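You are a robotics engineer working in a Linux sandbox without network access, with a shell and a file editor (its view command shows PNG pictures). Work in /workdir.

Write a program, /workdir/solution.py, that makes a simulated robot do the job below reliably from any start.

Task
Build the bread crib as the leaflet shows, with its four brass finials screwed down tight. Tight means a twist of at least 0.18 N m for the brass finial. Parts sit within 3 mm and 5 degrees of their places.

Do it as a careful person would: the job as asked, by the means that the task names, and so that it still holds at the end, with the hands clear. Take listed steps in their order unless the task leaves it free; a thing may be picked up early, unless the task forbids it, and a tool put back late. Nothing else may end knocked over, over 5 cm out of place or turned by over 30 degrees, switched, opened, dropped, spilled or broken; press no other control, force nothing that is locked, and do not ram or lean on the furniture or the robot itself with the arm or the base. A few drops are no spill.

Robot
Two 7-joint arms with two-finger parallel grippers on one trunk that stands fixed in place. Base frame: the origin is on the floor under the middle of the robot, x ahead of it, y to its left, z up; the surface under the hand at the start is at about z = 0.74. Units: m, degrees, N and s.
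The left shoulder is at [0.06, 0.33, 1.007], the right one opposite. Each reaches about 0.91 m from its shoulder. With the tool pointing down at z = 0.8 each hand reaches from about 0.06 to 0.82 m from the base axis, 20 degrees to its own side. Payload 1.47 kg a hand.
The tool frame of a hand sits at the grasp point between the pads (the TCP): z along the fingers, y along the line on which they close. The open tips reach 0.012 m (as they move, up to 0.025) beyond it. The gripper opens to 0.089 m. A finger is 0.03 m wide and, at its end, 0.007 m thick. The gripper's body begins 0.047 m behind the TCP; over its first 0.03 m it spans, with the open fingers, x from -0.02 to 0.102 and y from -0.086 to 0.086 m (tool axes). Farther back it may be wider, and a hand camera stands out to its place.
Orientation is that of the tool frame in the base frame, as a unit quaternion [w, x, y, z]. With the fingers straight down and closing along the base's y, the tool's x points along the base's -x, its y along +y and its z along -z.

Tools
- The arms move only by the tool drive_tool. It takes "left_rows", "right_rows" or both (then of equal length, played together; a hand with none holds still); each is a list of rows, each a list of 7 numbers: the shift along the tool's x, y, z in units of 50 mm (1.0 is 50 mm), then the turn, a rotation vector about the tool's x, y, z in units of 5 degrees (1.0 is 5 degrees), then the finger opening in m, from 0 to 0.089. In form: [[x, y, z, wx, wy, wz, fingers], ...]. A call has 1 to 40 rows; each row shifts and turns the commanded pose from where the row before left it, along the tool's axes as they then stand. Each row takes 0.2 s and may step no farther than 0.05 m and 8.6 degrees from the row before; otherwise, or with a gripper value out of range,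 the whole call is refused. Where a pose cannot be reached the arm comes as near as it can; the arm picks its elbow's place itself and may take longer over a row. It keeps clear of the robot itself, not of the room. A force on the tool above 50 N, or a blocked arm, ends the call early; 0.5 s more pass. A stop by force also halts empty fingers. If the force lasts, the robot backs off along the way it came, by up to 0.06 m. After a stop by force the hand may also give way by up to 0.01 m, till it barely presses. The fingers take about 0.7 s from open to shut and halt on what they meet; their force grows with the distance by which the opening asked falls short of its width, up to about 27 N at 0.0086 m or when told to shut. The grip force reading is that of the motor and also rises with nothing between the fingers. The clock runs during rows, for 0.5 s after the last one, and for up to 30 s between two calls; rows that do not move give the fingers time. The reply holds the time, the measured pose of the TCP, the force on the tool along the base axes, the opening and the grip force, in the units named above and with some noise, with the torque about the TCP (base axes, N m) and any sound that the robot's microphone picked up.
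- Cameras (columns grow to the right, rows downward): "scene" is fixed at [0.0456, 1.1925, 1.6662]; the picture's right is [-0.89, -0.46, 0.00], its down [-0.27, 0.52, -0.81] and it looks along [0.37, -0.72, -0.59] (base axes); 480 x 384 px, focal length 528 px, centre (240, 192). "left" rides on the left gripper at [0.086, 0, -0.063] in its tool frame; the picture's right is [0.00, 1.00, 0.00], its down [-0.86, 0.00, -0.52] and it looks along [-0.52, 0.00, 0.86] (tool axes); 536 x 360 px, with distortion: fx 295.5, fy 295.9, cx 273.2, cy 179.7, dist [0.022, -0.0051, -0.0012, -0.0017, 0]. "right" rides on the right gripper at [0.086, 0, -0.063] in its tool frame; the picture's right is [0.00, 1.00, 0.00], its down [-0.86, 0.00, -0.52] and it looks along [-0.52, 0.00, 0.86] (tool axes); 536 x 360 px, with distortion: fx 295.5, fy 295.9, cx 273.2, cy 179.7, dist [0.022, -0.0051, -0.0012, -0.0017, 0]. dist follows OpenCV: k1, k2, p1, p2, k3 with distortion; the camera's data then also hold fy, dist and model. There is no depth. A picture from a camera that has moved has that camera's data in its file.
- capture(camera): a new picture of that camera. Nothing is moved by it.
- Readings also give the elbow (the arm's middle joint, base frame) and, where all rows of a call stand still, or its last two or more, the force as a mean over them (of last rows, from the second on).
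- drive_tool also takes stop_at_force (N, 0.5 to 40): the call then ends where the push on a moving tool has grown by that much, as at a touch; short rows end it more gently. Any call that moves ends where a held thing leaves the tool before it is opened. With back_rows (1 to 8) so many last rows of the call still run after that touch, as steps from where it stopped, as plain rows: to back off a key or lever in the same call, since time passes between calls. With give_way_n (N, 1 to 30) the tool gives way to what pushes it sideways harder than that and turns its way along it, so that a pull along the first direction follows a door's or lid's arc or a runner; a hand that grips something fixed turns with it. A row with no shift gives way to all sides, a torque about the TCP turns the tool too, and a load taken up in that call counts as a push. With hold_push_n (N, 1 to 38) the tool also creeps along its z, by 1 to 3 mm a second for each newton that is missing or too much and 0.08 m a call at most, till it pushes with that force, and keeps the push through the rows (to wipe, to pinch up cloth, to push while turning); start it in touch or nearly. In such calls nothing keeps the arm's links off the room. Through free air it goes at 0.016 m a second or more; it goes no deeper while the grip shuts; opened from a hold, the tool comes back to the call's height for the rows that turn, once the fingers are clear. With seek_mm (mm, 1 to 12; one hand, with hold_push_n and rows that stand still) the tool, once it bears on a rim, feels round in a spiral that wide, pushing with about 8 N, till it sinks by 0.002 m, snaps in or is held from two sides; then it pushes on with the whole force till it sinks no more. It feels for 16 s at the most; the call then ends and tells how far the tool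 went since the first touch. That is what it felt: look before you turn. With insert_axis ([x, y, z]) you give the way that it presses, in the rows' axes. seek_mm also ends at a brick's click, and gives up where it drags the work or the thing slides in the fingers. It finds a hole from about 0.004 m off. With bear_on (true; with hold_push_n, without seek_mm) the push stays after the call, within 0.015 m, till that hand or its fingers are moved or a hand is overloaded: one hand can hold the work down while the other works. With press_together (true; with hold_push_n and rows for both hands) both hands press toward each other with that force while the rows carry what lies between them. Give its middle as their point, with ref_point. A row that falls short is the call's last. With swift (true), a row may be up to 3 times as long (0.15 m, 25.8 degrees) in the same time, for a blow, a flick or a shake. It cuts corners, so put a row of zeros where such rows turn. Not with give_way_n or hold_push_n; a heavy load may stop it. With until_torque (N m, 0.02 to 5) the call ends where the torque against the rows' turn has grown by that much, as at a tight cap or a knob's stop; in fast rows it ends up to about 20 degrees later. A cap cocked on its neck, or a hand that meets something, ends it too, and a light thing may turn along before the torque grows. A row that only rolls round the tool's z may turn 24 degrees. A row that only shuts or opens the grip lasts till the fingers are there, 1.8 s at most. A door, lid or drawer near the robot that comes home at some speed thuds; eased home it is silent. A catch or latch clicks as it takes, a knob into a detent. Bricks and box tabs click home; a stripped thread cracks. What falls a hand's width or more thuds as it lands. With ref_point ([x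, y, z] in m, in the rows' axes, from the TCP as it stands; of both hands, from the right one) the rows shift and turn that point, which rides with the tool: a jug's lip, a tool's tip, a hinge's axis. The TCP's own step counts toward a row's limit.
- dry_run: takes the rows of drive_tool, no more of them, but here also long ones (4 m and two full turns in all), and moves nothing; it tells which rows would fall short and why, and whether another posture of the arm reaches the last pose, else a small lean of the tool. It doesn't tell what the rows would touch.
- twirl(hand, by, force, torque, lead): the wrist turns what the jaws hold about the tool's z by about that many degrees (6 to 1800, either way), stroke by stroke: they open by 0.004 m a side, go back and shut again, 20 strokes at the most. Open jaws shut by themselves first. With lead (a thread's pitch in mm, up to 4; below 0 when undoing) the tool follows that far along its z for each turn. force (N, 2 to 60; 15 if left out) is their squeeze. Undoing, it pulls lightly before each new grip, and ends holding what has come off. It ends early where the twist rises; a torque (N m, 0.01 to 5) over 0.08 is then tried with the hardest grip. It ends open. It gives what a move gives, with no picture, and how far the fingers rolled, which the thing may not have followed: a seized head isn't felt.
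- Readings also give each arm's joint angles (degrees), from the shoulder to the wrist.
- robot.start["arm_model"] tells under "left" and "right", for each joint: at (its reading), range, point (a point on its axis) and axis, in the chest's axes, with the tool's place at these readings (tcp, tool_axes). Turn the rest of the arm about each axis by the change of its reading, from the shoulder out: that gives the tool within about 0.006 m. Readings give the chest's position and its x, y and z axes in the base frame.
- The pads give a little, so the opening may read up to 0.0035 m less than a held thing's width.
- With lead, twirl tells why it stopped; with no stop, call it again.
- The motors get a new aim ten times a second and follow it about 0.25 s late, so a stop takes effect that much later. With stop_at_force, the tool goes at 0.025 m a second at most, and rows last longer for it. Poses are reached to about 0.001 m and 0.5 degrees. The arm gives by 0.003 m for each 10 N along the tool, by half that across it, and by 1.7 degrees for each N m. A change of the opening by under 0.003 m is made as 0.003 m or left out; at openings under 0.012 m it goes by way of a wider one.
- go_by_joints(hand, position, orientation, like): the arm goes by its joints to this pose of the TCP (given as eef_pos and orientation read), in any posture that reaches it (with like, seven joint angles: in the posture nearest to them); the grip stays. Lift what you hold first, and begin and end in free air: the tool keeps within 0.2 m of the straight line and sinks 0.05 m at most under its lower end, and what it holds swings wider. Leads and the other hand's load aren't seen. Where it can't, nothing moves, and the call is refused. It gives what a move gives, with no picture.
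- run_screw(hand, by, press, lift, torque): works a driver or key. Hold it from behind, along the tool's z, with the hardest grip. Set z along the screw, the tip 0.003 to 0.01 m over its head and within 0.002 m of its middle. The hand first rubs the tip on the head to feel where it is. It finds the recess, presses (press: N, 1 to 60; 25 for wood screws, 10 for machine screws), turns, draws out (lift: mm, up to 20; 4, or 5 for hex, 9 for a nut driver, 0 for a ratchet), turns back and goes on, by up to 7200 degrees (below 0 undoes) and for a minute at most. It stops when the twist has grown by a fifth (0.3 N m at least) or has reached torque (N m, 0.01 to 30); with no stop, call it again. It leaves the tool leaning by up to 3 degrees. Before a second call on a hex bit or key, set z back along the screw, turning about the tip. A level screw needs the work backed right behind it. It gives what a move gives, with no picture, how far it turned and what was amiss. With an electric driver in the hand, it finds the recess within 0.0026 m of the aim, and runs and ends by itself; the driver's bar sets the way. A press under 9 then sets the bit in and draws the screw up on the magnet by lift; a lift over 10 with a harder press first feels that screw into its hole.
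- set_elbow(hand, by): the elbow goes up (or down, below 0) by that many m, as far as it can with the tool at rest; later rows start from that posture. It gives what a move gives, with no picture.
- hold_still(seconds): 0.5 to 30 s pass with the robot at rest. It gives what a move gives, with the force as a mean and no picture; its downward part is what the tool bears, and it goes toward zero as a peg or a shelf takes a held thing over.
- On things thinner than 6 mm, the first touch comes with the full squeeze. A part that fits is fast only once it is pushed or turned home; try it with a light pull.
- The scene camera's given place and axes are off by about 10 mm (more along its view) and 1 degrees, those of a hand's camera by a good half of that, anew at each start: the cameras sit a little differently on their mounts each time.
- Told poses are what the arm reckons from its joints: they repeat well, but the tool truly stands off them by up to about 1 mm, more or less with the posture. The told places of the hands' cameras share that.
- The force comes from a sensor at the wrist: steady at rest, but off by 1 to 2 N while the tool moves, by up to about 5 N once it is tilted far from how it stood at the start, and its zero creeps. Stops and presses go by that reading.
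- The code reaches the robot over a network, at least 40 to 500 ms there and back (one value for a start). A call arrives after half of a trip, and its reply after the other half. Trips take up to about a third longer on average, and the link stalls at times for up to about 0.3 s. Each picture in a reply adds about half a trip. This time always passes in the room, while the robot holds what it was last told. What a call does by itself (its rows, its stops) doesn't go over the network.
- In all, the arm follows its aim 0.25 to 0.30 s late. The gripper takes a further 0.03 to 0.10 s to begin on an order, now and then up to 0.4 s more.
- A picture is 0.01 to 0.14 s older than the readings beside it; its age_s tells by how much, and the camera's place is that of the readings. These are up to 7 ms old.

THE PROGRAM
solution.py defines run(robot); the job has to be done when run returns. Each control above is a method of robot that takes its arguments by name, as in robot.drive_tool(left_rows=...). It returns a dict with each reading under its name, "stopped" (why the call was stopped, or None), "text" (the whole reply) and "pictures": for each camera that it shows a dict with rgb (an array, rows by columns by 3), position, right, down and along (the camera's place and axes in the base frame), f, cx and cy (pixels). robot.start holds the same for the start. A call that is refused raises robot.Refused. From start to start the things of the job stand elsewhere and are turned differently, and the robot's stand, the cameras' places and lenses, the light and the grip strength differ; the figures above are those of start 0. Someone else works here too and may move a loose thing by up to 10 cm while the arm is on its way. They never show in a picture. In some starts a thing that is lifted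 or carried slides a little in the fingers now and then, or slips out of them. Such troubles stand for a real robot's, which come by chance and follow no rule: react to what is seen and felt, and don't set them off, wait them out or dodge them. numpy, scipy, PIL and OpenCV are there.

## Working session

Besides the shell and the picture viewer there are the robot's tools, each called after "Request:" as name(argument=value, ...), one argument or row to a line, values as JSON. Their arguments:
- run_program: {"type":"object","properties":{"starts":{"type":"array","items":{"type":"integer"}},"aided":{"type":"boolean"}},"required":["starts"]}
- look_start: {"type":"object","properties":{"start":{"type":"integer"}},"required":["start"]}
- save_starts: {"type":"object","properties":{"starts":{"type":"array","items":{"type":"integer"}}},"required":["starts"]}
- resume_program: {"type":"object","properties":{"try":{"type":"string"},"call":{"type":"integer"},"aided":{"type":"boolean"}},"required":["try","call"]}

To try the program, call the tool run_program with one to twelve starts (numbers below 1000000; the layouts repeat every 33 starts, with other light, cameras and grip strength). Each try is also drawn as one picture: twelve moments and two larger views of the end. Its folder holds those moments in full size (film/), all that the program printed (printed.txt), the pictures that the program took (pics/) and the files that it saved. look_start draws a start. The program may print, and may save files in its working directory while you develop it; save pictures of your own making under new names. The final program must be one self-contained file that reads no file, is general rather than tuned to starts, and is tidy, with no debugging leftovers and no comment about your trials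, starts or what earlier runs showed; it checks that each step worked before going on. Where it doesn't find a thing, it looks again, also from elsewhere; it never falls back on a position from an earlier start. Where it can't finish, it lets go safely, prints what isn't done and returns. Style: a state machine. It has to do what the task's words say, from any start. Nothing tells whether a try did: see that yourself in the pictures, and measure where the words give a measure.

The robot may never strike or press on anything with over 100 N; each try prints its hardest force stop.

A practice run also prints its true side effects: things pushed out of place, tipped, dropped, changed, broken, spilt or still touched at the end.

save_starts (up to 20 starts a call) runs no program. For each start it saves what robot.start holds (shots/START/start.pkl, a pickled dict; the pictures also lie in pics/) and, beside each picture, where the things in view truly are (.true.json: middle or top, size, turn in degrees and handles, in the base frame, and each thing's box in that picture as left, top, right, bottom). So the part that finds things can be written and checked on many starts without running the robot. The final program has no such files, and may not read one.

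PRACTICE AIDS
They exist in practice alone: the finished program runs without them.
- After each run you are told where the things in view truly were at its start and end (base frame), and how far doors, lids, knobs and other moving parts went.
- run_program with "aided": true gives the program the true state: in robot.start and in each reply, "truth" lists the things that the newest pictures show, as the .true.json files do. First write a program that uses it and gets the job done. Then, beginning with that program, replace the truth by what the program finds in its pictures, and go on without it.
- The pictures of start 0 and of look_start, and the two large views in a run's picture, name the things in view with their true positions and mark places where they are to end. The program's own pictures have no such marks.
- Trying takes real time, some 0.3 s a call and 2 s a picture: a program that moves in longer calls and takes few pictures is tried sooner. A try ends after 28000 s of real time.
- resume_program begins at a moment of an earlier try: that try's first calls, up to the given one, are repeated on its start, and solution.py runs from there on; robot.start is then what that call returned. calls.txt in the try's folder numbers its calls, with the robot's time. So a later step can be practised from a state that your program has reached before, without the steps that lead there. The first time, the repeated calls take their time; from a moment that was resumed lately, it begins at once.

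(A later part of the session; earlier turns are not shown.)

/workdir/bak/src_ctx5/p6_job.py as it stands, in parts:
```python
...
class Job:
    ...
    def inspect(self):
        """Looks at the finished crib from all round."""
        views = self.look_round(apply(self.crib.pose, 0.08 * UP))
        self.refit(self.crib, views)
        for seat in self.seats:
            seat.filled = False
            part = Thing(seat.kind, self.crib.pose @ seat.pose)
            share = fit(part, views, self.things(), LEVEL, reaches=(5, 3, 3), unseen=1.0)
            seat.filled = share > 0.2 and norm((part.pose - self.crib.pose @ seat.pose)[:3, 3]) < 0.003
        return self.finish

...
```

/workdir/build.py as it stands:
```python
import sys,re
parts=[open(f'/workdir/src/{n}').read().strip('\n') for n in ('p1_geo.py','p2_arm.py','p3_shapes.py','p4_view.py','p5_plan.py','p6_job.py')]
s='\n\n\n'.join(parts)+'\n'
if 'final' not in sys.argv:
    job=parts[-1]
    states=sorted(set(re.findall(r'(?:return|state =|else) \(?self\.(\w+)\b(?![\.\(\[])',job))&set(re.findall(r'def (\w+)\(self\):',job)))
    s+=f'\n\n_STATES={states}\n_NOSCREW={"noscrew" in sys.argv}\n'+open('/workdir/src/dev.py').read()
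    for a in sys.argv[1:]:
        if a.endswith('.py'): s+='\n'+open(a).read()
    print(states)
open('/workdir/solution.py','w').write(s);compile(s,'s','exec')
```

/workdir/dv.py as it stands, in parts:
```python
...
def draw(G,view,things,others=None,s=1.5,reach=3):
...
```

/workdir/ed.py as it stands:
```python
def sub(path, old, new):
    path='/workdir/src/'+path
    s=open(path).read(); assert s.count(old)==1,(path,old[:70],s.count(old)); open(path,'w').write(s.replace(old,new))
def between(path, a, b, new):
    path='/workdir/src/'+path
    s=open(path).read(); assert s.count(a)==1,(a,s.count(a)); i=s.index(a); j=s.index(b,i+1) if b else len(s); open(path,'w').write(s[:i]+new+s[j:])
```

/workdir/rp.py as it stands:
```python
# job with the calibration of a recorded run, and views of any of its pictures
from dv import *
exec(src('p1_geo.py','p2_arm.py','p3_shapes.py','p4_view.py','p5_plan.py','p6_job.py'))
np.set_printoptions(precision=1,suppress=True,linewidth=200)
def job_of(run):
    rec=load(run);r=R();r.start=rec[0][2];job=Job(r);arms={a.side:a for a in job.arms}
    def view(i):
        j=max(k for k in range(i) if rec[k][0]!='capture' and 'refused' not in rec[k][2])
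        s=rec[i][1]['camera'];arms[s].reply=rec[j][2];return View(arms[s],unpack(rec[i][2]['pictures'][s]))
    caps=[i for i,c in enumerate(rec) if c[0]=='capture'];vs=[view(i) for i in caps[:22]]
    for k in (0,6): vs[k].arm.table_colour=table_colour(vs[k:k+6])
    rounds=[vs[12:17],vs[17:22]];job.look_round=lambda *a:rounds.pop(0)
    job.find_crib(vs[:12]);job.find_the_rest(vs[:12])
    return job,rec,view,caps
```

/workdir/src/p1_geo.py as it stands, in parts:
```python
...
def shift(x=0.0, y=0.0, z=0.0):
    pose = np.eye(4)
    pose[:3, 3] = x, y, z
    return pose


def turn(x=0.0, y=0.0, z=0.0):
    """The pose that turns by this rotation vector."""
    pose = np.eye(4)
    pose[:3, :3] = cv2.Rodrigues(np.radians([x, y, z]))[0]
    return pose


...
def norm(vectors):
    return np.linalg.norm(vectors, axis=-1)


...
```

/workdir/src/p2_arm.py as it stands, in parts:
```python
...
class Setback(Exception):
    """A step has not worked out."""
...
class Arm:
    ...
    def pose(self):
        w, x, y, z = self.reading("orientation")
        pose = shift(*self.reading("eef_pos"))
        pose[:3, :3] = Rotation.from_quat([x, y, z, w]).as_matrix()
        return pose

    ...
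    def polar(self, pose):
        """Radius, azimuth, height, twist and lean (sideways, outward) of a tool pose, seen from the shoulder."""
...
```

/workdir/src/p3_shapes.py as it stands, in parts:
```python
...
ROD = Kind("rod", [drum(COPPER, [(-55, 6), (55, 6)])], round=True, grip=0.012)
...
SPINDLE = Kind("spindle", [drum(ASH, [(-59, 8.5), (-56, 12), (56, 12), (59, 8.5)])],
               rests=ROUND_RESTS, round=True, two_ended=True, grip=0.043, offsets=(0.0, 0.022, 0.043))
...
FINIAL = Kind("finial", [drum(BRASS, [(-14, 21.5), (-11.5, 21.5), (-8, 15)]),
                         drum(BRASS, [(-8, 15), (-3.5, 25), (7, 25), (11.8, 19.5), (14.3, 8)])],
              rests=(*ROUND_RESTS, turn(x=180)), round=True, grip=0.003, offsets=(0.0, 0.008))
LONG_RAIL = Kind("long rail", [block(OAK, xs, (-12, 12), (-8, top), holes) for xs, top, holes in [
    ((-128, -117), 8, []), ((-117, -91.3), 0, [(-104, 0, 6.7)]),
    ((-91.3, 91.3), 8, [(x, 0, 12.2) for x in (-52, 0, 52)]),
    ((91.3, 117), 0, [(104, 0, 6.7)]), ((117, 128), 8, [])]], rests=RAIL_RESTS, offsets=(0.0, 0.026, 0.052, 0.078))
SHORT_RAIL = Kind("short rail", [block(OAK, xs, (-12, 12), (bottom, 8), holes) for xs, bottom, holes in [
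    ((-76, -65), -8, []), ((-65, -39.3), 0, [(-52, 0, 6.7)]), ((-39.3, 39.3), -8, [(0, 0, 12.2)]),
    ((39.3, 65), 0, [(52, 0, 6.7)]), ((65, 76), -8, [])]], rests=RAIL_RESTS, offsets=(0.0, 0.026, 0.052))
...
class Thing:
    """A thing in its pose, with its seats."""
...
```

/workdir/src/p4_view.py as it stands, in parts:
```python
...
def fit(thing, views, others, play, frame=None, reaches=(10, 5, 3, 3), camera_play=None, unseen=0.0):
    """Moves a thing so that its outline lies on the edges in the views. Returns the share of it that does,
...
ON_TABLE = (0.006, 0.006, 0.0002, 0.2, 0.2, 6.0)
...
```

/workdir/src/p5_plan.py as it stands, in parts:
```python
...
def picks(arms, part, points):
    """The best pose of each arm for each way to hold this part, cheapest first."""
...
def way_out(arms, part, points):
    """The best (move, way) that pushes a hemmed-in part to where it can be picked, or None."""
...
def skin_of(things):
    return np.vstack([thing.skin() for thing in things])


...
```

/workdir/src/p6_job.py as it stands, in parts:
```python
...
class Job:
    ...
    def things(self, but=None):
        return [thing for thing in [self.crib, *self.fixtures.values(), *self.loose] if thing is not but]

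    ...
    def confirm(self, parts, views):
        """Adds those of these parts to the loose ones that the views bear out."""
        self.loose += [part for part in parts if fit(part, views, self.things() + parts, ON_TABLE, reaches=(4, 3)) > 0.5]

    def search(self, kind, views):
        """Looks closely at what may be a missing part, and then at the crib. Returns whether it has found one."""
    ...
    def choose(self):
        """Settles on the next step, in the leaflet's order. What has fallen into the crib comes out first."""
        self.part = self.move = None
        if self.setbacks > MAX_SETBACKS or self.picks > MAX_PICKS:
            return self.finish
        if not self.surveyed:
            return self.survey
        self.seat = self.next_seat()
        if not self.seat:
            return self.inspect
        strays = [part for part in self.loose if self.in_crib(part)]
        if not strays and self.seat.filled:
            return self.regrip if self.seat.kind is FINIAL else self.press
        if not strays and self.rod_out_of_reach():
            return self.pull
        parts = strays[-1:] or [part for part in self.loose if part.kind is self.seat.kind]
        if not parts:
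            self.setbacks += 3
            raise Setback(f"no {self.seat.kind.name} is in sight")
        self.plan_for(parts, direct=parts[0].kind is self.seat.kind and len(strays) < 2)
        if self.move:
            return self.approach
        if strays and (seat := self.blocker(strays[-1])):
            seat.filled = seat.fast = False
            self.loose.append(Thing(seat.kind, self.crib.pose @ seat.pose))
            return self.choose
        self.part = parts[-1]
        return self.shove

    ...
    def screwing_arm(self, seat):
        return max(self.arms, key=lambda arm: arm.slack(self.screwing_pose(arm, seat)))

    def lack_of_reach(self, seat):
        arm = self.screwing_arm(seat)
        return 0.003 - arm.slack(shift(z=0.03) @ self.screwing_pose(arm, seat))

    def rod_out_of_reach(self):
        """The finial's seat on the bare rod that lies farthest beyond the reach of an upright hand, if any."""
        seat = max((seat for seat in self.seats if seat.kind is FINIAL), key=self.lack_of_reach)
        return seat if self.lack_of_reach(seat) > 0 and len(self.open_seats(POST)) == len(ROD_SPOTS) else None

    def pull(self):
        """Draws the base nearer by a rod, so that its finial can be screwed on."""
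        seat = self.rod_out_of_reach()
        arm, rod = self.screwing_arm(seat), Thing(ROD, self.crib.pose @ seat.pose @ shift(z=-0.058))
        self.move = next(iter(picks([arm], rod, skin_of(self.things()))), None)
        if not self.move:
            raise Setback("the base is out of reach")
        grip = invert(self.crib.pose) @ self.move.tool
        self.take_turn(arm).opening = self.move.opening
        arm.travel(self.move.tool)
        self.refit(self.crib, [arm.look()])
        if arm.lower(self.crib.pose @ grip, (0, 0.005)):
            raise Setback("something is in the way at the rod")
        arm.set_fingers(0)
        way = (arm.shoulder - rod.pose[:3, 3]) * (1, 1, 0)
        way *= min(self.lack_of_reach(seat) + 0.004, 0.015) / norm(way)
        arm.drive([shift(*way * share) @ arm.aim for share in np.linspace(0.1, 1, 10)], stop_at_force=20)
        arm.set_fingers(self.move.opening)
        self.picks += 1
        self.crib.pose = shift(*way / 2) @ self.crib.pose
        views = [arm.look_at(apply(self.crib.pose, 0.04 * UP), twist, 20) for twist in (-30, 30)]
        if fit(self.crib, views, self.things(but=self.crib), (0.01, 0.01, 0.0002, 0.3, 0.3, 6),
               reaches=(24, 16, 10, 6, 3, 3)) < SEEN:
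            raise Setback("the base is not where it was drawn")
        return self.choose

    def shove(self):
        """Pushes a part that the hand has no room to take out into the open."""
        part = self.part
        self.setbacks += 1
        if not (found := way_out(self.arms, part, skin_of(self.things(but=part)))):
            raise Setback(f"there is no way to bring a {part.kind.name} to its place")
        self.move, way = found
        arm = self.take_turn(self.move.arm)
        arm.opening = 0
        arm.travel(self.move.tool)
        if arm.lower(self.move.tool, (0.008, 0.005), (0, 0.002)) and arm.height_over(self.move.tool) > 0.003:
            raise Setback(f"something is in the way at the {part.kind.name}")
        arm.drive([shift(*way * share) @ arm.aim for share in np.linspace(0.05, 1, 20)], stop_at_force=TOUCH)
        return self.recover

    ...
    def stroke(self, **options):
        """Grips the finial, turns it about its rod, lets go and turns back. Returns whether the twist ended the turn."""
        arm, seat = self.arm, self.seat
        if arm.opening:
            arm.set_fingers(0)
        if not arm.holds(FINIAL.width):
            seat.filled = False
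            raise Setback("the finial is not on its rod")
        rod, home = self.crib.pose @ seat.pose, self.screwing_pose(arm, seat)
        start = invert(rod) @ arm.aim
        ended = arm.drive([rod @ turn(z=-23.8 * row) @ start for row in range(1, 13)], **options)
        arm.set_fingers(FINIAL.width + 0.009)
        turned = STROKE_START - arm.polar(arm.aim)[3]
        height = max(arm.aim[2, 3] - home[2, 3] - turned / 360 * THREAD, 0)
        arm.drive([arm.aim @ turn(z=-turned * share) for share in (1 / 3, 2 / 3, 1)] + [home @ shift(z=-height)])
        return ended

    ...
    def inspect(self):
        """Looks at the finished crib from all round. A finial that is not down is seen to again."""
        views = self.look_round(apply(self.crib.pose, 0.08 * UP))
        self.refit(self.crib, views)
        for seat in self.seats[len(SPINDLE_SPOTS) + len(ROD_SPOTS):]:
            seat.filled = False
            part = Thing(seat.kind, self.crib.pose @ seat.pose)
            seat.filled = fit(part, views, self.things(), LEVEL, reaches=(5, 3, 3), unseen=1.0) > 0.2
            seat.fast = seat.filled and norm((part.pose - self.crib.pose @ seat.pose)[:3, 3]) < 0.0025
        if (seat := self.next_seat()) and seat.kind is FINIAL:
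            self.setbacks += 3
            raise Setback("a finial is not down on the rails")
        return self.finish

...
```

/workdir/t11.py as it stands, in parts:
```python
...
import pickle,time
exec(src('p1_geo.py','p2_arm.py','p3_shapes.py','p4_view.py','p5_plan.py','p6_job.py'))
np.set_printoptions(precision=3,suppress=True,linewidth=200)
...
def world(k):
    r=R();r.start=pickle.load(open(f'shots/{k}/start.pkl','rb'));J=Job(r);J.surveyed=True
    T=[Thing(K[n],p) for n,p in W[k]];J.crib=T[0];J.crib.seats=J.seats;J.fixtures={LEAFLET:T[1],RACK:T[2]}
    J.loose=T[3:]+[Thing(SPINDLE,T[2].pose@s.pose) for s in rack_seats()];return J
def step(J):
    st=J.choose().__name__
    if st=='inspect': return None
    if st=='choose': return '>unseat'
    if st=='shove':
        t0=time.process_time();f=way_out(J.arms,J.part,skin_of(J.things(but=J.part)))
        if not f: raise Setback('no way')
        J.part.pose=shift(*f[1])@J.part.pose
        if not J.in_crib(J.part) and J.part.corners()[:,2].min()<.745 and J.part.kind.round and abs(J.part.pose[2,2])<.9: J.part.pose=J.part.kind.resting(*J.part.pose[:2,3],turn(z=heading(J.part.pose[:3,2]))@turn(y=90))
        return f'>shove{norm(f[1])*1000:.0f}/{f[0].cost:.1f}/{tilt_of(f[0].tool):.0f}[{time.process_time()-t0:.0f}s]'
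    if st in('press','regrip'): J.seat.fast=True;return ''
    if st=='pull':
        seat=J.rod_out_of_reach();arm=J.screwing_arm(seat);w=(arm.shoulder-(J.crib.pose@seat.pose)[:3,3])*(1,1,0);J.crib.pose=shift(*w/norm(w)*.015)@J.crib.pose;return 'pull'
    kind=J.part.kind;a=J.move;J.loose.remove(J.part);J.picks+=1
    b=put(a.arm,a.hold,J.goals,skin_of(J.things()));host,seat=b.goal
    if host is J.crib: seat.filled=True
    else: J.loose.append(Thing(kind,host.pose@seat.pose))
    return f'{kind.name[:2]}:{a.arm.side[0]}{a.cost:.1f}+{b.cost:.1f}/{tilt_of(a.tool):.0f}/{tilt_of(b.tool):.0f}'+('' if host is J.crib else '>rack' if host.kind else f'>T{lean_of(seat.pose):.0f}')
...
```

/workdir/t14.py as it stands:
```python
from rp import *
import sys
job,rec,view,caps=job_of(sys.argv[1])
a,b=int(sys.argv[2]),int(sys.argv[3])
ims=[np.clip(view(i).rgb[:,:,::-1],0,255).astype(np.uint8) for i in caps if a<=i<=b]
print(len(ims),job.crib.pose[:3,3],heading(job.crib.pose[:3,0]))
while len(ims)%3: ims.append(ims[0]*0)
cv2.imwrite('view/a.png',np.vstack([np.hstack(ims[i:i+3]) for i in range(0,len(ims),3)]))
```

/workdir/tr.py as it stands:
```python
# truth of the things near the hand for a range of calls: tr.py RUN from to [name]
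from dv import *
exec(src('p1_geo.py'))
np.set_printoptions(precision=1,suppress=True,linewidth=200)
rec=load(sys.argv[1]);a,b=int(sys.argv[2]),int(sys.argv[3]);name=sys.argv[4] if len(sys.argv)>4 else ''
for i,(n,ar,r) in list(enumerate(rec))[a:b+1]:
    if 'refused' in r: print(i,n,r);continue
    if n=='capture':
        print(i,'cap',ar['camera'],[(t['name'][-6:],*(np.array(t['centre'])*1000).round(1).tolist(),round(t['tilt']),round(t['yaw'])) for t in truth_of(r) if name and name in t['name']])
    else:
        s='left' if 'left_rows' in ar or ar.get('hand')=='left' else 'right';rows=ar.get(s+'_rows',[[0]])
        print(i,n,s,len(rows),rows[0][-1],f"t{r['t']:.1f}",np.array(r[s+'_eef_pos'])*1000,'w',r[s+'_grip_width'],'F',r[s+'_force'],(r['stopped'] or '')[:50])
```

```bash
cd /workdir; cat > e.py <<'E'
import re,glob,sys
for run in sorted(glob.glob(f'runs/{sys.argv[1]}_*')):
    L=open(run+'/log.txt').read().split('\n');out=[]
    for i,l in enumerate(L):
        if re.search(r'\] screw ',l):
            pre=[x for x in L[i-4:i] if 'lower True' in x]
            hs=[re.search(r'h (\S+)',x)[1] for x in pre]
            j=i+1;n=0;F=[]
            while 'stroke' in L[j]:
                F.append([float(v) for v in re.search(r'stroke \d+ \[(.*?)\]',L[j])[1].split(',')]);last=L[j];j+=1
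            row=re.search(r'in row (\d+)',last)
            nb=next((x for x in L[j:] if 'fit  base' in x),'')
            m=re.search(r'base \S+ \[(.*?)\] \[(.*?)\]',nb)
            out.append(f"h{'>'.join(hs)} n{len(F)-1+int(row[1] if row else 0)/12:.1f} F{sum((f[0]**2+f[1]**2)**.5 for f in F)/len(F):.1f} r{m[2].split()[2] if m else ''}")
    print(run[-2:],' | '.join(out))
E
cp e.py fin.py; python fin.py 028; for s in 33 34 35 36 37 38 39 40 41 42 43; do sed -n '/inspect/,$p' runs/028_start$s/log.txt | grep "fit  \(fin\|long\|short\)" | awk -F'[][]' '{split($3,q," "); printf "%s[%s] ", q[length(q)], $4}' | tr -s ' '; echo; done
```

```text
33 h5.8 n7.8 F2.5 r-0. | h9.5>6.0 n7.8 F2.1 r2.2 | h6.8 n7.8 F1.1 r-0.1 | h5.5 n7.8 F1.8 r-0.1
34 h6.0 n7.8 F4.1 r-1.5 | h6.0 n7.8 F2.7 r-0.2 | h6.2 n7.8 F2.3 r0. | h5.9 n7.8 F1.5 r-0.2
35 h9.5>5.5 n7.8 F2.0 r0.4 | h6.1 n7.8 F2.0 r-0.3 | h6.8 n7.8 F2.2 r-0. | h9.5>6.0 n7.8 F0.9 r-1.4
36 h6.0 n7.8 F2.7 r-1.2 | h5.8 n7.8 F2.6 r-0.6 | h6.8 n7.8 F3.0 r-0.4 | h5.9 n7.8 F2.7 r0.1
37 h6.0 n7.8 F2.6 r-1.5 | h5.5 n7.8 F1.9 r-0.9 | h6.2 n7.8 F3.5 r-0.1 | h4.8 n8.8 F1.3 r-0.7
38 h6.8 n7.8 F3.0 r-0.3 | h6.1 n7.8 F2.3 r0. | h7.5 n7.8 F2.0 r-0.1 | h7.6 n7.8 F1.7 r0.
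39 h7.8 n7.8 F3.1 r-0.5 | h7.3 n7.8 F1.6 r-0.2 | h7.4 n7.8 F1.4 r-0.1 | h6.4 n7.8 F1.8 r-0.2
40 h7.6 n7.8 F2.1 r-0.2 | h6.7 n7.8 F1.7 r-0. | h5.9 n7.8 F1.9 r-0.1 | h7.4 n7.8 F2.0 r-0.1
41 h5.7 n7.8 F1.5 r-0.4 | h6.8 n7.8 F1.1 r-0.1 | h6.2 n7.8 F1.0 r-0.7 | h7.2 n7.8 F2.4 r-1.6
42 h3.7 n7.8 F2.3 r-0.1 | h5.7 n7.8 F2.2 r-0.2 | h4.6 n7.8 F0.8 r-0.6 | h5.9 n7.8 F2.7 r-0.4
43 h4.8 n7.8 F3.5 r-0.1 | h4.3 n7.8 F4.5 r-1.7 | h9.4>4.1 n7.8 F4.5 r-1. | h4.8 n7.8 F3.1 r0.3
44 h9.0>5.3 n7.8 F2.3 r3.8 | h8.7>2.8 n7.8 F1.2 r-0.6 | h7.7 n7.8 F1.4 r0.1
0.99[-0.1 -0.2 -0.2] 0.98[-0. -0.1 -0.2] 0.97[ 0.2 -0.2 -0. ] 0.90[ 0.1 -0.3 -0.5] 0.51[-0.3 0.9 1. ] 0.66[0.1 0.2 0.6] 0.71[0.1 0.3 0.7] 0.63[-0. 0.6 1.2] 
0.99[-0. 0.1 0.2] 0.96[ 0.1 -0.1 0.3] 0.95[ 0.1 -0.1 -0.2] 0.97[ 0.4 -0.1 -0.6] 0.60[ 0.1 -0. 1.8] 0.63[-0.2 0.7 1.9] 0.60[-0.3 0.5 0.7] 0.62[-0.4 -0.6 1.6] 
0.93[ 0. -0. -0.1] 0.96[ 0.2 -0.2 0.4] 0.97[-0.1 0. -0.1] 0.93[ 0.3 -0.1 -0.4] 0.68[-0.4 0.6 1.1] 0.61[-0.6 0.1 1.9] 0.54[-0.2 0.7 0.7] 0.56[-0. 0.6 1.1] 
0.97[0. 0. 0.2] 0.94[0.1 0.1 0.4] 0.92[0.3 0. 0.1] 0.92[-0.1 0.1 -0.2] 0.69[0.1 0.4 1. ] 0.64[-0.2 0.1 0.9] 0.65[-0.5 -0.3 1.5] 0.73[0.2 0. 1.7] 
0.99[0.1 0.2 0.2] 0.96[-0.2 0.1 0.2] 0.94[ 0. -0. 0.] 0.97[-0. -0.1 0. ] 0.55[0.1 0.1 1.3] 0.54[ 0.1 -0.5 0.7] 0.65[ 0. -0.5 1.4] 0.59[-0.1 -0.1 1.4] 
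0.94[-0. -0.2 0.1] 0.97[ 0. -0.1 0.1] 0.98[ 0. -0.2 -0. ] 0.87[ 0.2 -0.2 -0. ] 0.71[-0.2 0.4 0.4] 0.66[-0.3 0.2 1.2] 0.61[-0. 0.8 0.5] 0.67[0. 1.1 0.8] 
0.99[ 0.2 -0. -0.2] 0.97[-0. -0.1 -0.1] 0.93[ 0.3 -0.1 -0.3] 0.90[-0.1 0.2 0.3] 0.66[0. 0.5 1. ] 0.70[-0.1 0.3 1.4] 0.59[-0.6 0.5 1.6] 0.57[0.1 0.3 1. ] 
0.98[0. 0.1 0.1] 0.97[ 0.1 -0.2 0. ] 0.96[ 0.1 0.2 -0.4] 0.97[ 0.3 -0.1 -0.3] 0.57[-0.5 0.1 0.4] 0.70[-0.1 0.4 0.8] 0.64[-0.3 0.3 0.7] 0.59[-0.4 0.1 0.6] 
0.97[-0. 0.3 0.2] 0.95[ 0.6 0.2 -1.1] 0.97[ 0.4 0.1 -0.4] 0.89[ 0.5 0.1 -1.6] 0.62[-0.2 0.9 0.9] 0.61[0.1 0.5 0.3] 0.64[-0.2 0.5 -0.3] 0.64[0.1 0.8 0.5] 
0.99[-0.1 -0. -0.6] 0.98[ 0. 0.1 -0.5] 0.97[ 0. 0.2 -0.8] 0.99[ 0.6 -0.1 -1.2] 0.59[-0.3 0. 0.7] 0.60[ 0.3 -0.2 -0.2] 0.65[-0.4 -0. 0.1] 0.64[-0.4 -0.6 1. ] 
0.99[-0. -0.1 -0.5] 0.98[ 0.4 0. -0.4] 0.97[ 0.1 -0.3 -0.5] 0.95[ 0.2 0.1 -0.5] 0.65[-0.2 0.3 1.1] 0.59[-0.1 -0.1 0.6] 0.63[-0.2 -0.2 1. ] 0.62[-0.1 0.1 1. ] 
```

```bash
cd /workdir; sed -n '/^\[22[0-9] /,/^\[28[8-9] /p' runs/028_start34/log.txt | cut -c1-150 | grep -v "fit  spindle\|fit  post\|fit  fin" | head -50; python t14.py 028_start34 228 283
```

```text
[221 604]     fit  base 0.86 [0.7 0.1 0. ] [0.  0.  0.2]
[221 604]     -> left long rail cost 0.6 open 0.044 [725. 162. 767.] [-75.4  -0.    0.1] None cpu 1
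[225 619]     fit  long rail 1.00 [-0.6  0.6  0. ] [-0.  0. -0.]
[226 628]     lower False h -2.6 e [ 0.4  0.7 -2.6] [-0.1  0.1 -0. ] F [-0.3, -0.6, 0.6] J [10, -72]
[228 630]     fit held long rail 0.83 [-0.4  0.   0. ] [0.  0.1 0.1]
[228 630] carry left w 0.0239
[229 635]     -> left long rail cost 0.4 open 0.044 [539.  18. 873.] [-47.1   0.2  -0. ] crib cpu 0
[230 635]     fit held long rail 0.62 [-0.1 -0.  -0.2] [0.  0.3 0.1]
[230 635]     fit  base 0.87 [-0.6 -0.1 -0. ] [-0.  0.  0.]
[231 638]     lower False h 37.2 e [ 0.1 -0.1  0.2] [-0.2 -0.  -0. ] F [0.0, -0.6, -0.4] J [15, -43]
[232 638]     fit held long rail 0.63 [-0.1 -0.1  0.6] [0.  0.3 0.2]
[232 638]     fit  base 0.85 [-0.2  0.1  0. ] [-0.  0. -0.]
[233 645]     lower True h 9.6 e [1. 0. 0.] [ 0.1 -0.   0.2] F [-0.3, -0.7, 1.2] J [14, -42]
[233 645] release left w 0.0239
[236 648]     fit  base 0.83 [ 0.3 -0.   0.1] [-0.  0.  0.]
[236 648] press left w 0.0445
[239 658]     lower True h 9.8 e [ 2.8 -1.6  0. ] [-0.1 -0.3 -0.1] F [-0.2, -0.3, 2.0] J [9, 3]
[241 664]     lower True h 5.9 e [ 1.  -0.9  0. ] [ 0.1 -0.1 -0.1] F [-0.2, -0.4, 1.9] J [10, 4]
[243 672]     lower True h 6.9 e [ 3.1 -0.4  0. ] [-0.5 -1.1  0.1] F [-1.1, -0.6, 2.5] J [8, 2]
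[245 678]     lower True h 10.2 e [1.1 0.1 0. ] [-0.3 -0.2  0.1] F [0.1, -0.5, 1.9] J [10, 3]
[245 678] !! press Setback('the long rail does not lie in its seat')
[245 678] recover left w 0.0000
[247 680] survey left w 0.0116
[272 734]     fit  base 0.71 [ 0.5 -0.7  0. ] [-0.  0. -0.]
[272 734]     fit  long rail 0.89 [-0.1  0.   0.2] [ 0.1 -0.  -0.1]
[272 734]     fit  short rail 0.95 [ 0.  -0.2  0. ] [ 0.   0.  -0.1]
[272 734]     fit  short rail 0.90 [-0.1 -0.1 -0. ] [-0.  0.  0.]
[282 763]     identify long rail 0.41 [563. -39. 839.] -> [554.4 -31.5 850.5] lean 27 yaw -82
[282 763]      [('base', 488, 8, 0), ('leaflet', 957, 0, 0), ('rack', 641, 281, 0), ('long rail', 849, 306, 0), ('short rail', 633, -477, 0), ('short 
[282 763]     -> left long rail cost 3.1 open 0.044 [548. -32. 867.] [-45.1  13.8  16.5] None cpu 0
[285 783]     fit  long rail 0.18 [-1.   0.4  0. ] [ 0.  -0.   0.1]
[286 788]     lower False h -0.3 e [-0.7  0.8 -0.3] [ 0.  -0.2  0.1] F [0.0, 0.1, 0.4] J [7, -19]
[287 790] !! grasp Setback('the fingers did not close on the long rail')
[287 790] recover left w 0.0276
[289 792] survey left w 0.0391
21 [0.5 0.  0.8] -80.33831804428324
```

```bash
cd /workdir; cat > e.py <<'E'
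from rp import *
job,rec,view,caps=job_of('028_start34')
ids=[i for i in caps if 224<=i<=236]+[i for i in caps if 273<=i<=282][1:5]
print(ids)
ims=[np.clip(view(i).rgb[:,:,::-1],0,255).astype(np.uint8) for i in ids][:9]
while len(ims)%3: ims.append(ims[0]*0)
cv2.imwrite('view/a.png',np.vstack([np.hstack(ims[i:i+3]) for i in range(0,len(ims),3)]))
E
python e.py; python tr.py 028_start34 226 247 | cut -c1-170; grep -h -A1 "press left\|press right" runs/028_*/log.txt | grep lower | awk '{print $6}' | tr '\n' ' '; echo; grep -h -B2 "press left\|press right" runs/028_*/log.txt >/dev/null; for s in runs/028_*; do awk '/-> .* rail.* crib/{r=1} r&&/lower True/{h=h">"$6} r&&/release/{printf "%s ",h;h="";r=0}' $s/log.txt; echo -n "| "; done
```

```text
[225, 228, 230, 232, 236, 276, 278, 280, 282]
226 drive_tool left 39 0.044 t628.4 [724.6 163.6 764.7] w 0.0448 F [-0.3, -0.6, 0.6] 
227 drive_tool left 1 0.0 t630.3 [724.7 163.6 765.2] w 0.0239 F [-0.1, -0.7, 1.4] 
228 cap left []
229 drive_tool left 16 0.0 t635.1 [538.7  19.  932.5] w 0.0239 F [-0.1, -0.4, -0.5] 
230 cap left []
231 drive_tool left 7 0.0 t638.0 [538.2  18.3 909.9] w 0.0239 F [0.0, -0.6, -0.4] 
232 cap left []
233 drive_tool left 32 0.0 t644.6 [538.8  18.5 881.7] w 0.0239 F [-0.3, -0.7, 1.2] stopped in row 25 (left hand): the force on the to
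234 drive_tool left 1 0.044 t646.0 [538.6  18.8 881.6] w 0.0445 F [-0.3, -0.6, 0.5] 
235 drive_tool left 5 0.044 t648.0 [537.4  18.2 935.2] w 0.0445 F [0.0, -0.8, 0.9] 
236 cap left []
237 drive_tool left 1 0.0 t650.1 [537.4  18.2 935. ] w 0.0 F [-0.1, -0.9, 0.9] 
238 drive_tool left 10 0.0 t653.0 [538.3  17.6 935.2] w 0.0 F [-0.1, -0.3, 0.2] 
239 drive_tool left 20 0.0 t657.5 [541.2  15.9 897.9] w 0.0 F [-0.2, -0.3, 2.0] stopped in row 18 (left hand): the force on the to
240 drive_tool left 7 0.0 t659.8 [549.5 -34.  934.4] w 0.0 F [-0.1, -0.1, 0.3] 
241 drive_tool left 20 0.0 t664.5 [548.3 -33.9 894. ] w 0.0 F [-0.2, -0.4, 1.9] stopped in row 19 (left hand): the force on the to
242 drive_tool left 8 0.0 t667.0 [529.8  67.6 934.4] w 0.0 F [0.1, -0.4, 0.6] 
243 drive_tool left 20 0.0 t671.5 [532.5  67.5 895. ] w 0.0 F [-1.1, -0.6, 2.5] stopped in row 18 (left hand): the force on the to
244 drive_tool left 7 0.0 t673.8 [541.3  17.5 934.9] w 0.0 F [-0.1, -0.3, 0.1] 
245 drive_tool left 20 0.0 t678.0 [539.5  17.6 898.3] w 0.0 F [0.1, -0.5, 1.9] stopped in row 17 (left hand): the force on the to
246 drive_tool left 1 0.0 t679.1 [538.4  17.4 897.8] w 0.0 F [0.2, -0.7, 1.0] 
247 drive_tool left 1 0.012 t680.5 [538.4  16.7 899. ] w 0.0116 F [-0.3, -0.9, 3.3] 
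-0.5 -0.1 -0.5 -0.1 9.8 0.1 0.4 -0.1 0.3 0.1 -0.3 -0.3 -0.1 0.3 -0.2 -0.3 -0.7 -0.1 -0.3 -0.6 -0.2 0.8 0.6 1.1 0.7 -0.3 -0.1 -0.2 -0.2 -0.2 0.1 -0.2 -0.2 0.3 -0.1 -0.2 -0.1 -0.7 -0.5 -1.1 -1.2 -0.9 -1.0 -1.5 -1.6 0.9 0.4 0.5 1.0 
>0.5 >0.7 >15.9>-0.8 >0.8 | >9.6 >4.2 >2.4 >0.3 >-0.2 | >0.9 >0.7 >0.5 >0.5 | >2.0 >1.1 >0.1 >0.2 | >0.6 >0.6 >-1.1 >-0.5 | >0.9 >1.0 >-0.2 >1.0 | >1.0 >1.3 >0.5 >0.5 | >0.7 >24.0>0.6 >0.4 >9.7 | >0.7 >0.9 >0.2 >0.0 | >0.4 >20.6>-1.1 >0.3 >4.5 | >0.6 >3.0 >1.3 >-1.3 | >0.4 >1.3 >0.2 >1.2 | 
```

View /workdir/view/a.png

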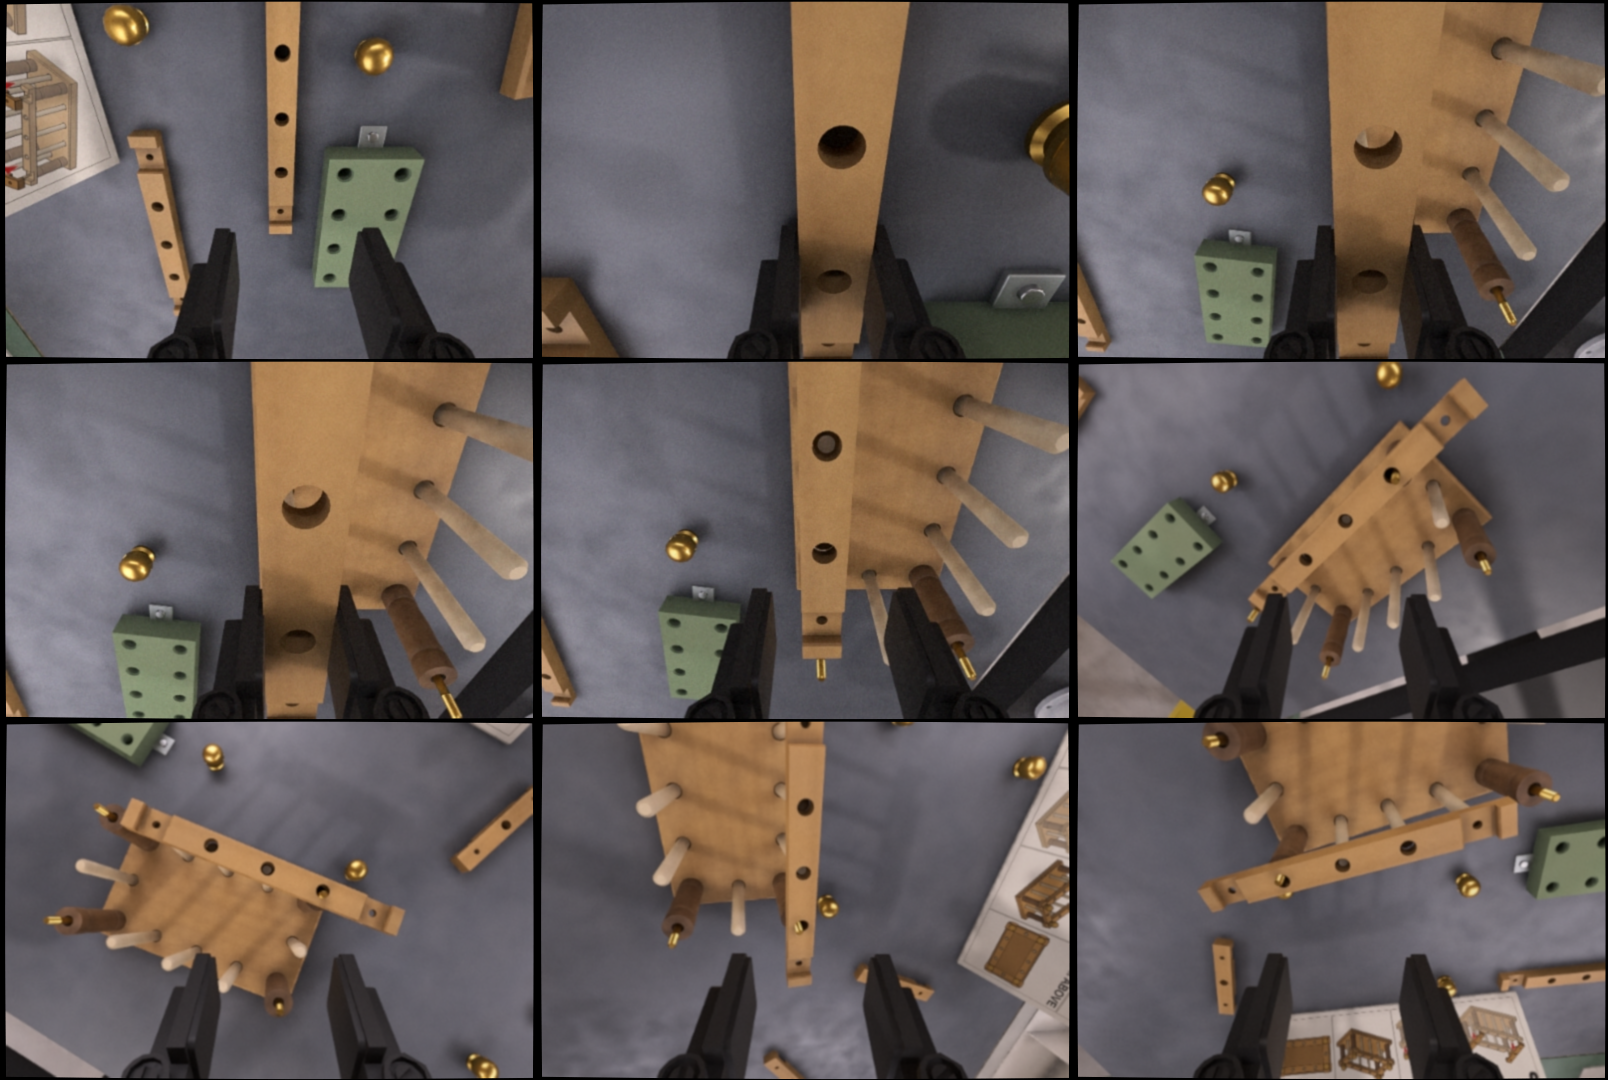

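```bash
cd /workdir; grep -n -m3 -A6 "> left long rail.*None" runs/028_start34/log.txt | grep "held\|fit  long" | cut -c1-100; cat > e.py <<'E'
from rp import *
job,rec,view,caps=job_of('028_start34')
rail=min((p for p in job.loose if p.kind is LONG_RAIL),key=lambda p:p.pose[0,3]);print(rail.pose[:3,3]*1000)
ims=[draw(globals(),view(i),[rail],job.things(),s=1.4) for i in (225,228)]
for d in (0,.052,-.052):
    p=Thing(LONG_RAIL,rail.pose@shift(d));v=view(228);print(d,fit(p,[v],job.things(but=rail),ON_TABLE,reaches=(16,8,4,3)),p.pose[:3,3]*1000)
import re
L=open('runs/028_start34/log.txt').read()
n=[int(x) for x in re.findall(r'\[(\d+) \d+\] carry left w 0.023',L)];print(n)
ims+=[draw(globals(),view(i),[],s=1.4) for i in n[-4:-2]]
cv2.imwrite('view/a.png',np.vstack([np.hstack(ims[:2]),np.hstack(ims[2:4])]))
E
python e.py
```

```text
193-[225 619]     fit  long rail 1.00 [-0.6  0.6  0. ] [-0.  0. -0.]
195-[228 630]     fit held long rail 0.83 [-0.4  0.   0. ] [0.  0.1 0.1]
198-[230 635]     fit held long rail 0.62 [-0.1 -0.  -0.2] [0.  0.3 0.1]
225-[285 783]     fit  long rail 0.18 [-1.   0.4  0. ] [ 0.  -0.   0.1]
272-[388 1062]     fit  long rail 1.00 [-0.4 -0.  -0. ] [-0.  -0.1 -0.1]
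274-[391 1073]     fit held long rail 0.34 [ 0.  -0.3  2. ] [-0.   0.3 -0.1]
277-[393 1080]     fit held long rail 0.53 [-0.   0.4 -0.1] [0.  0.6 0.1]
[724.8 162.2 748.3]
0 0.8478409993885028 [724.7 162.5 748.3]
0.052 0.8264872590057265 [725.1 110.5 748.4]
-0.052 0.1813548668668186 [724.2 214.4 748.3]
[228]Traceback (most recent call last):
  File "/workdir/e.py", line 11, in <module>
    cv2.imwrite('view/a.png',np.vstack([np.hstack(ims[:2]),np.hstack(ims[2:4])]))
                                                           ~~~~~~~~~^^^^^^^^^^
    return _nx.concatenate(arrs, 1, dtype=dtype, casting=casting)
           ~~~~~~~~~~~~~~~^^^^^^^^^^^^^^^^^^^^^^^^^^^^^^^^^^^^^^^
ValueError: need at least one array to concatenate
```

View /workdir/view/a.png

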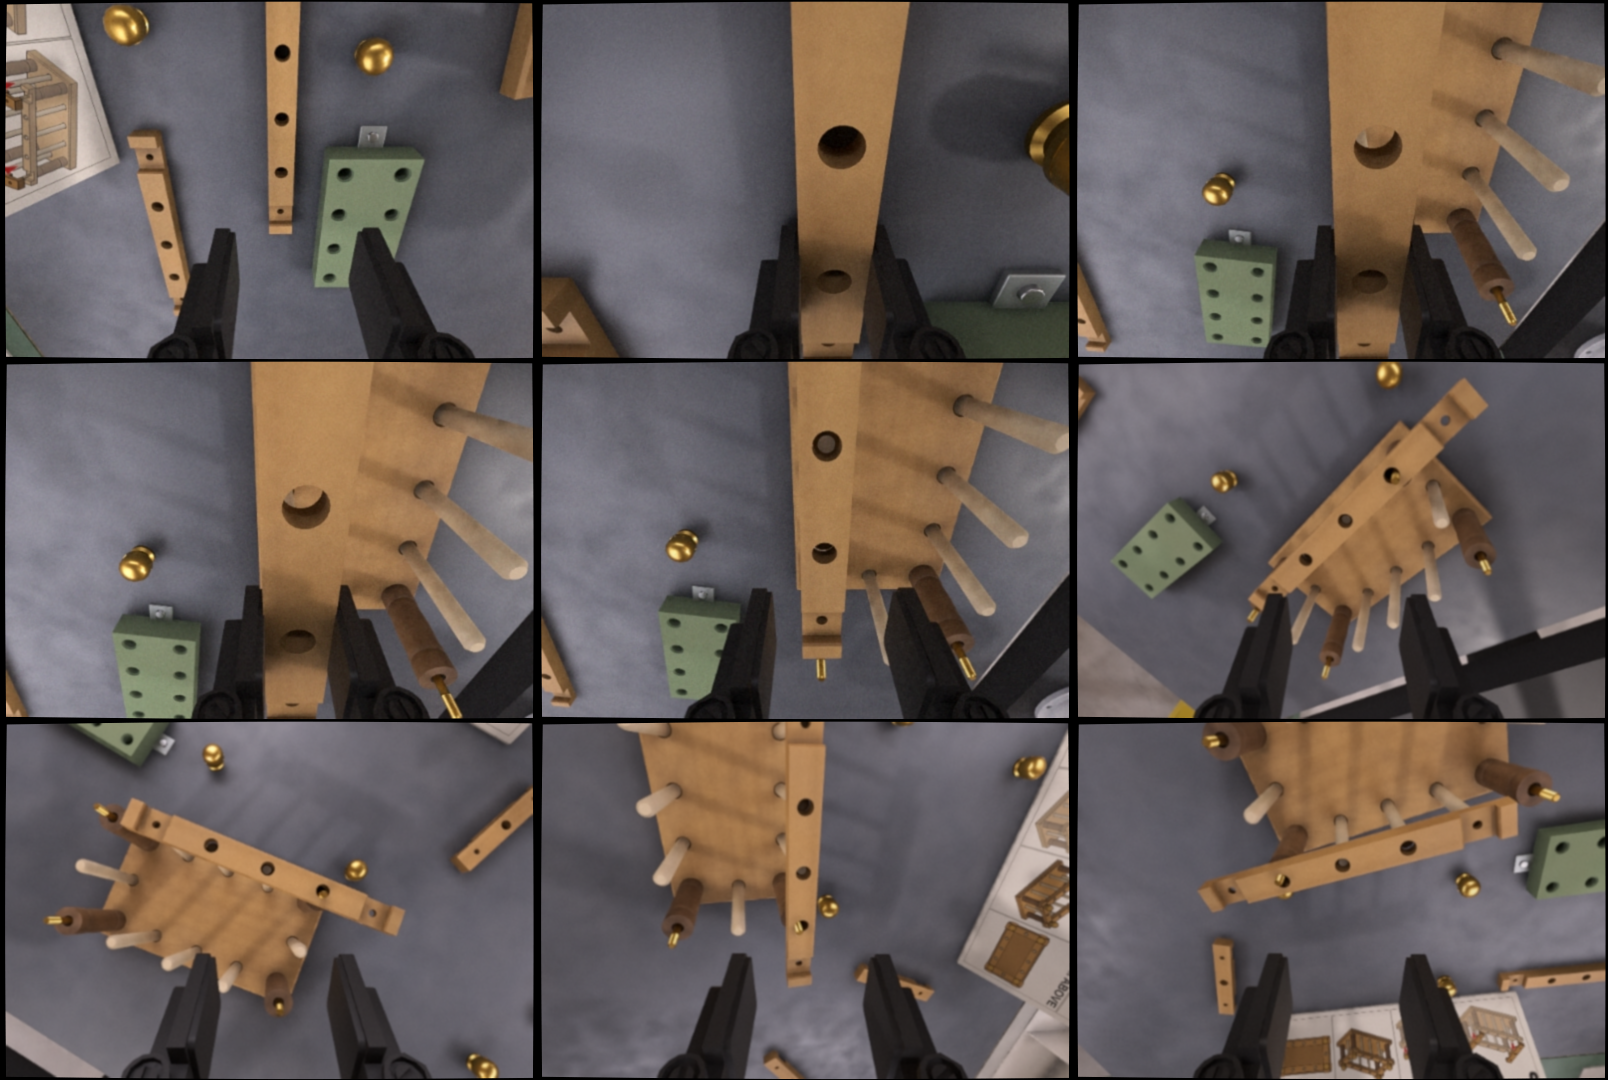

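```bash
cd /workdir; cat > e.py <<'E'
from rp import *
job,rec,view,caps=job_of('028_start34')
rail=min((p for p in job.loose if p.kind is LONG_RAIL),key=lambda p:p.pose[0,3])
ims=[draw(globals(),view(i),[rail],job.things(),s=1.3) for i in (225,228)]
seat=job.seats[12:14];s=min(seat,key=lambda s:-(job.crib.pose@s.pose)[0,3])
for x in job.seats[:12]: x.filled=True
p=Thing(LONG_RAIL,job.crib.pose@s.pose@shift(z=.009))
ims+=[draw(globals(),view(236),[p],job.things(),s=1.3)]
job,rec,view,caps=job_of('028_start33')
import re
L=open('runs/028_start33/log.txt').read()
n=[int(x) for x in re.findall(r'\[(\d+) \d+\] +fit held long rail',L)];print(n)
ims+=[draw(globals(),view(n[0]),[],s=1.3)]
cv2.imwrite('view/a.png',np.vstack([np.hstack(ims[:2]),np.hstack(ims[2:4])]))
E
python e.py
```

```text
[220, 222, 224, 236, 238, 240]
```

View /workdir/view/a.png

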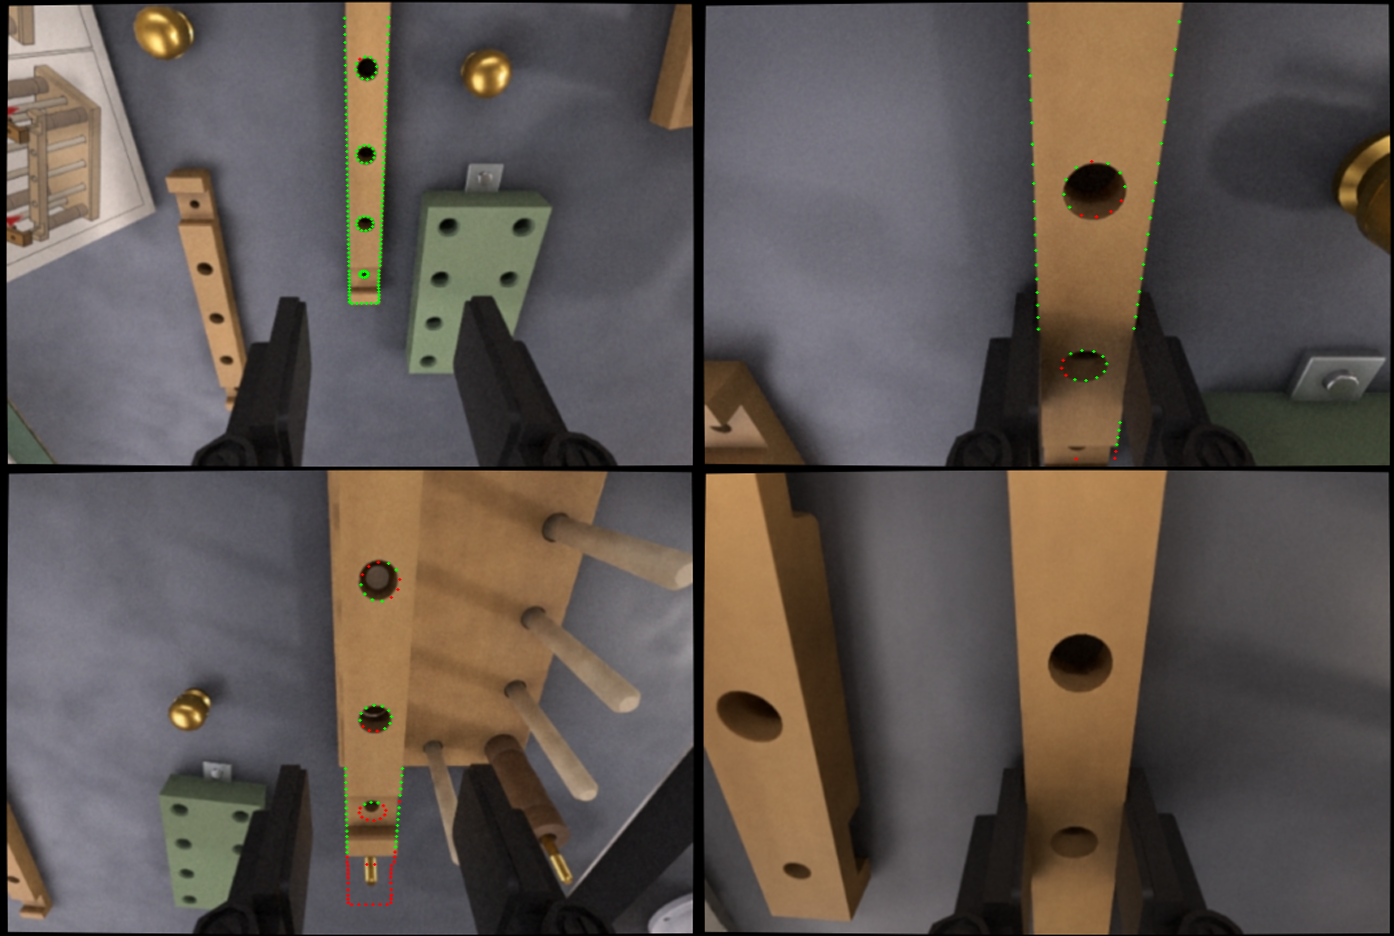

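```bash
cd /workdir; cat > e.py <<'E'
from ed import *
sub('p6_job.py','''        if not strays and self.seat.filled:
            return self.regrip if self.seat.kind is FINIAL else self.press
        if not strays and self.rod_out_of_reach():
            return self.pull
''','''        if not strays and self.seat.kind in (SPINDLE, FINIAL) and self.lack_of_reach(self.farthest_rod()) > 0:
            return self.pull
        if not strays and self.seat.filled:
            return self.regrip if self.seat.kind is FINIAL else self.press
''')
between('p6_job.py','    def rod_out_of_reach(self):','        if not self.move:\n            raise Setback("the base is out of reach")','''    def farthest_rod(self):
        """Of the finials' seats that are not done, the one that an upright hand can least reach."""
        return max((seat for seat in self.seats if seat.kind is FINIAL and not seat.done), key=self.lack_of_reach)

    def pull(self):
        """Draws the base nearer by a bare rod, or later by the short rail on it, so that its finial is in reach."""
        seat = self.farthest_rod()
        arm, rod = self.screwing_arm(seat), Thing(ROD, self.crib.pose @ seat.pose @ shift(z=-0.058))
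        rails = [Thing(SHORT_RAIL, self.crib.pose @ other.pose) for other in self.seats
                 if other.kind is SHORT_RAIL and other.done]
        handle = min(rails or [rod], key=lambda thing: norm((thing.pose - rod.pose)[:3, 3]))
        self.move = next(iter(picks([arm], handle, skin_of(self.things()))), None)
''')
sub('p6_job.py','raise Setback("something is in the way at the rod")','raise Setback(f"something is in the way at the {handle.kind.name}")')
sub('p6_job.py','''        part = self.part
        self.setbacks += 1
        if not (found := way_out(self.arms, part, skin_of(self.things(but=part)))):
            raise''','''        part = self.part
        self.setbacks += 1
        hemmed_in = all(move.cost > 2 for move in picks(self.arms, part, skin_of(self.things())))
        if not (found := hemmed_in and way_out(self.arms, part, skin_of(self.things(but=part)))):
            raise''')
sub('p6_job.py','[:3, 3]) < 0.0025','[:3, 3]) < 0.003')
sub('p6_job.py','''        self.loose += [part for part in parts if fit(part, views, self.things() + parts, ON_TABLE, reaches=(4, 3)) > 0.5]
''','''        known = self.things() + parts
        self.loose += [part for part in parts if fit(part, views, known, ON_TABLE, reaches=(4, 3)) > 0.5]
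''')
sub('p6_job.py','"""Grips the finial, turns it about its rod, lets go and turns back. Returns whether the twist ended the turn."""','"""Grips the finial, turns it about its rod, lets go and turns back. Returns whether the twist ended it."""')
s=open('t11.py').read()
s=s.replace("seat=J.rod_out_of_reach()","seat=J.farthest_rod()")
open('t11.py','w').write(s)
E
python e.py; python build.py >/dev/null; cat > e.py <<'E'
import sys;sys.argv=['x','plain']
exec(open('t11.py').read())
J=world(11);J.loose=[]
for s in J.seats[:19]: s.filled=s.fast=True
J.crib.pose=shift(.671,.018,.752)@turn(z=-89)
for s in J.seats[16:]: s.filled=s.fast=(J.crib.pose@s.pose)[0,3]<.7 or (J.crib.pose@s.pose)[1,3]>0
J.loose=[Thing(FINIAL,shift(.557,.206,.754))]
print(J.choose().__name__,J.lack_of_reach(J.farthest_rod()))
class Stop(Exception): pass
def tt(a): raise Stop
J.take_turn=tt
try: J.pull()
except Stop: m=J.move;print(m.arm.side,m.cost,m.opening,m.tool[:3,3],m.arm.polar(m.tool)[3:])
E
python e.py
```

```text
pull 0.014313885036112414
right 0.5068659177037212 0.044 [ 0.673 -0.086  0.875] [-20.715  -0.     -0.   ]
```

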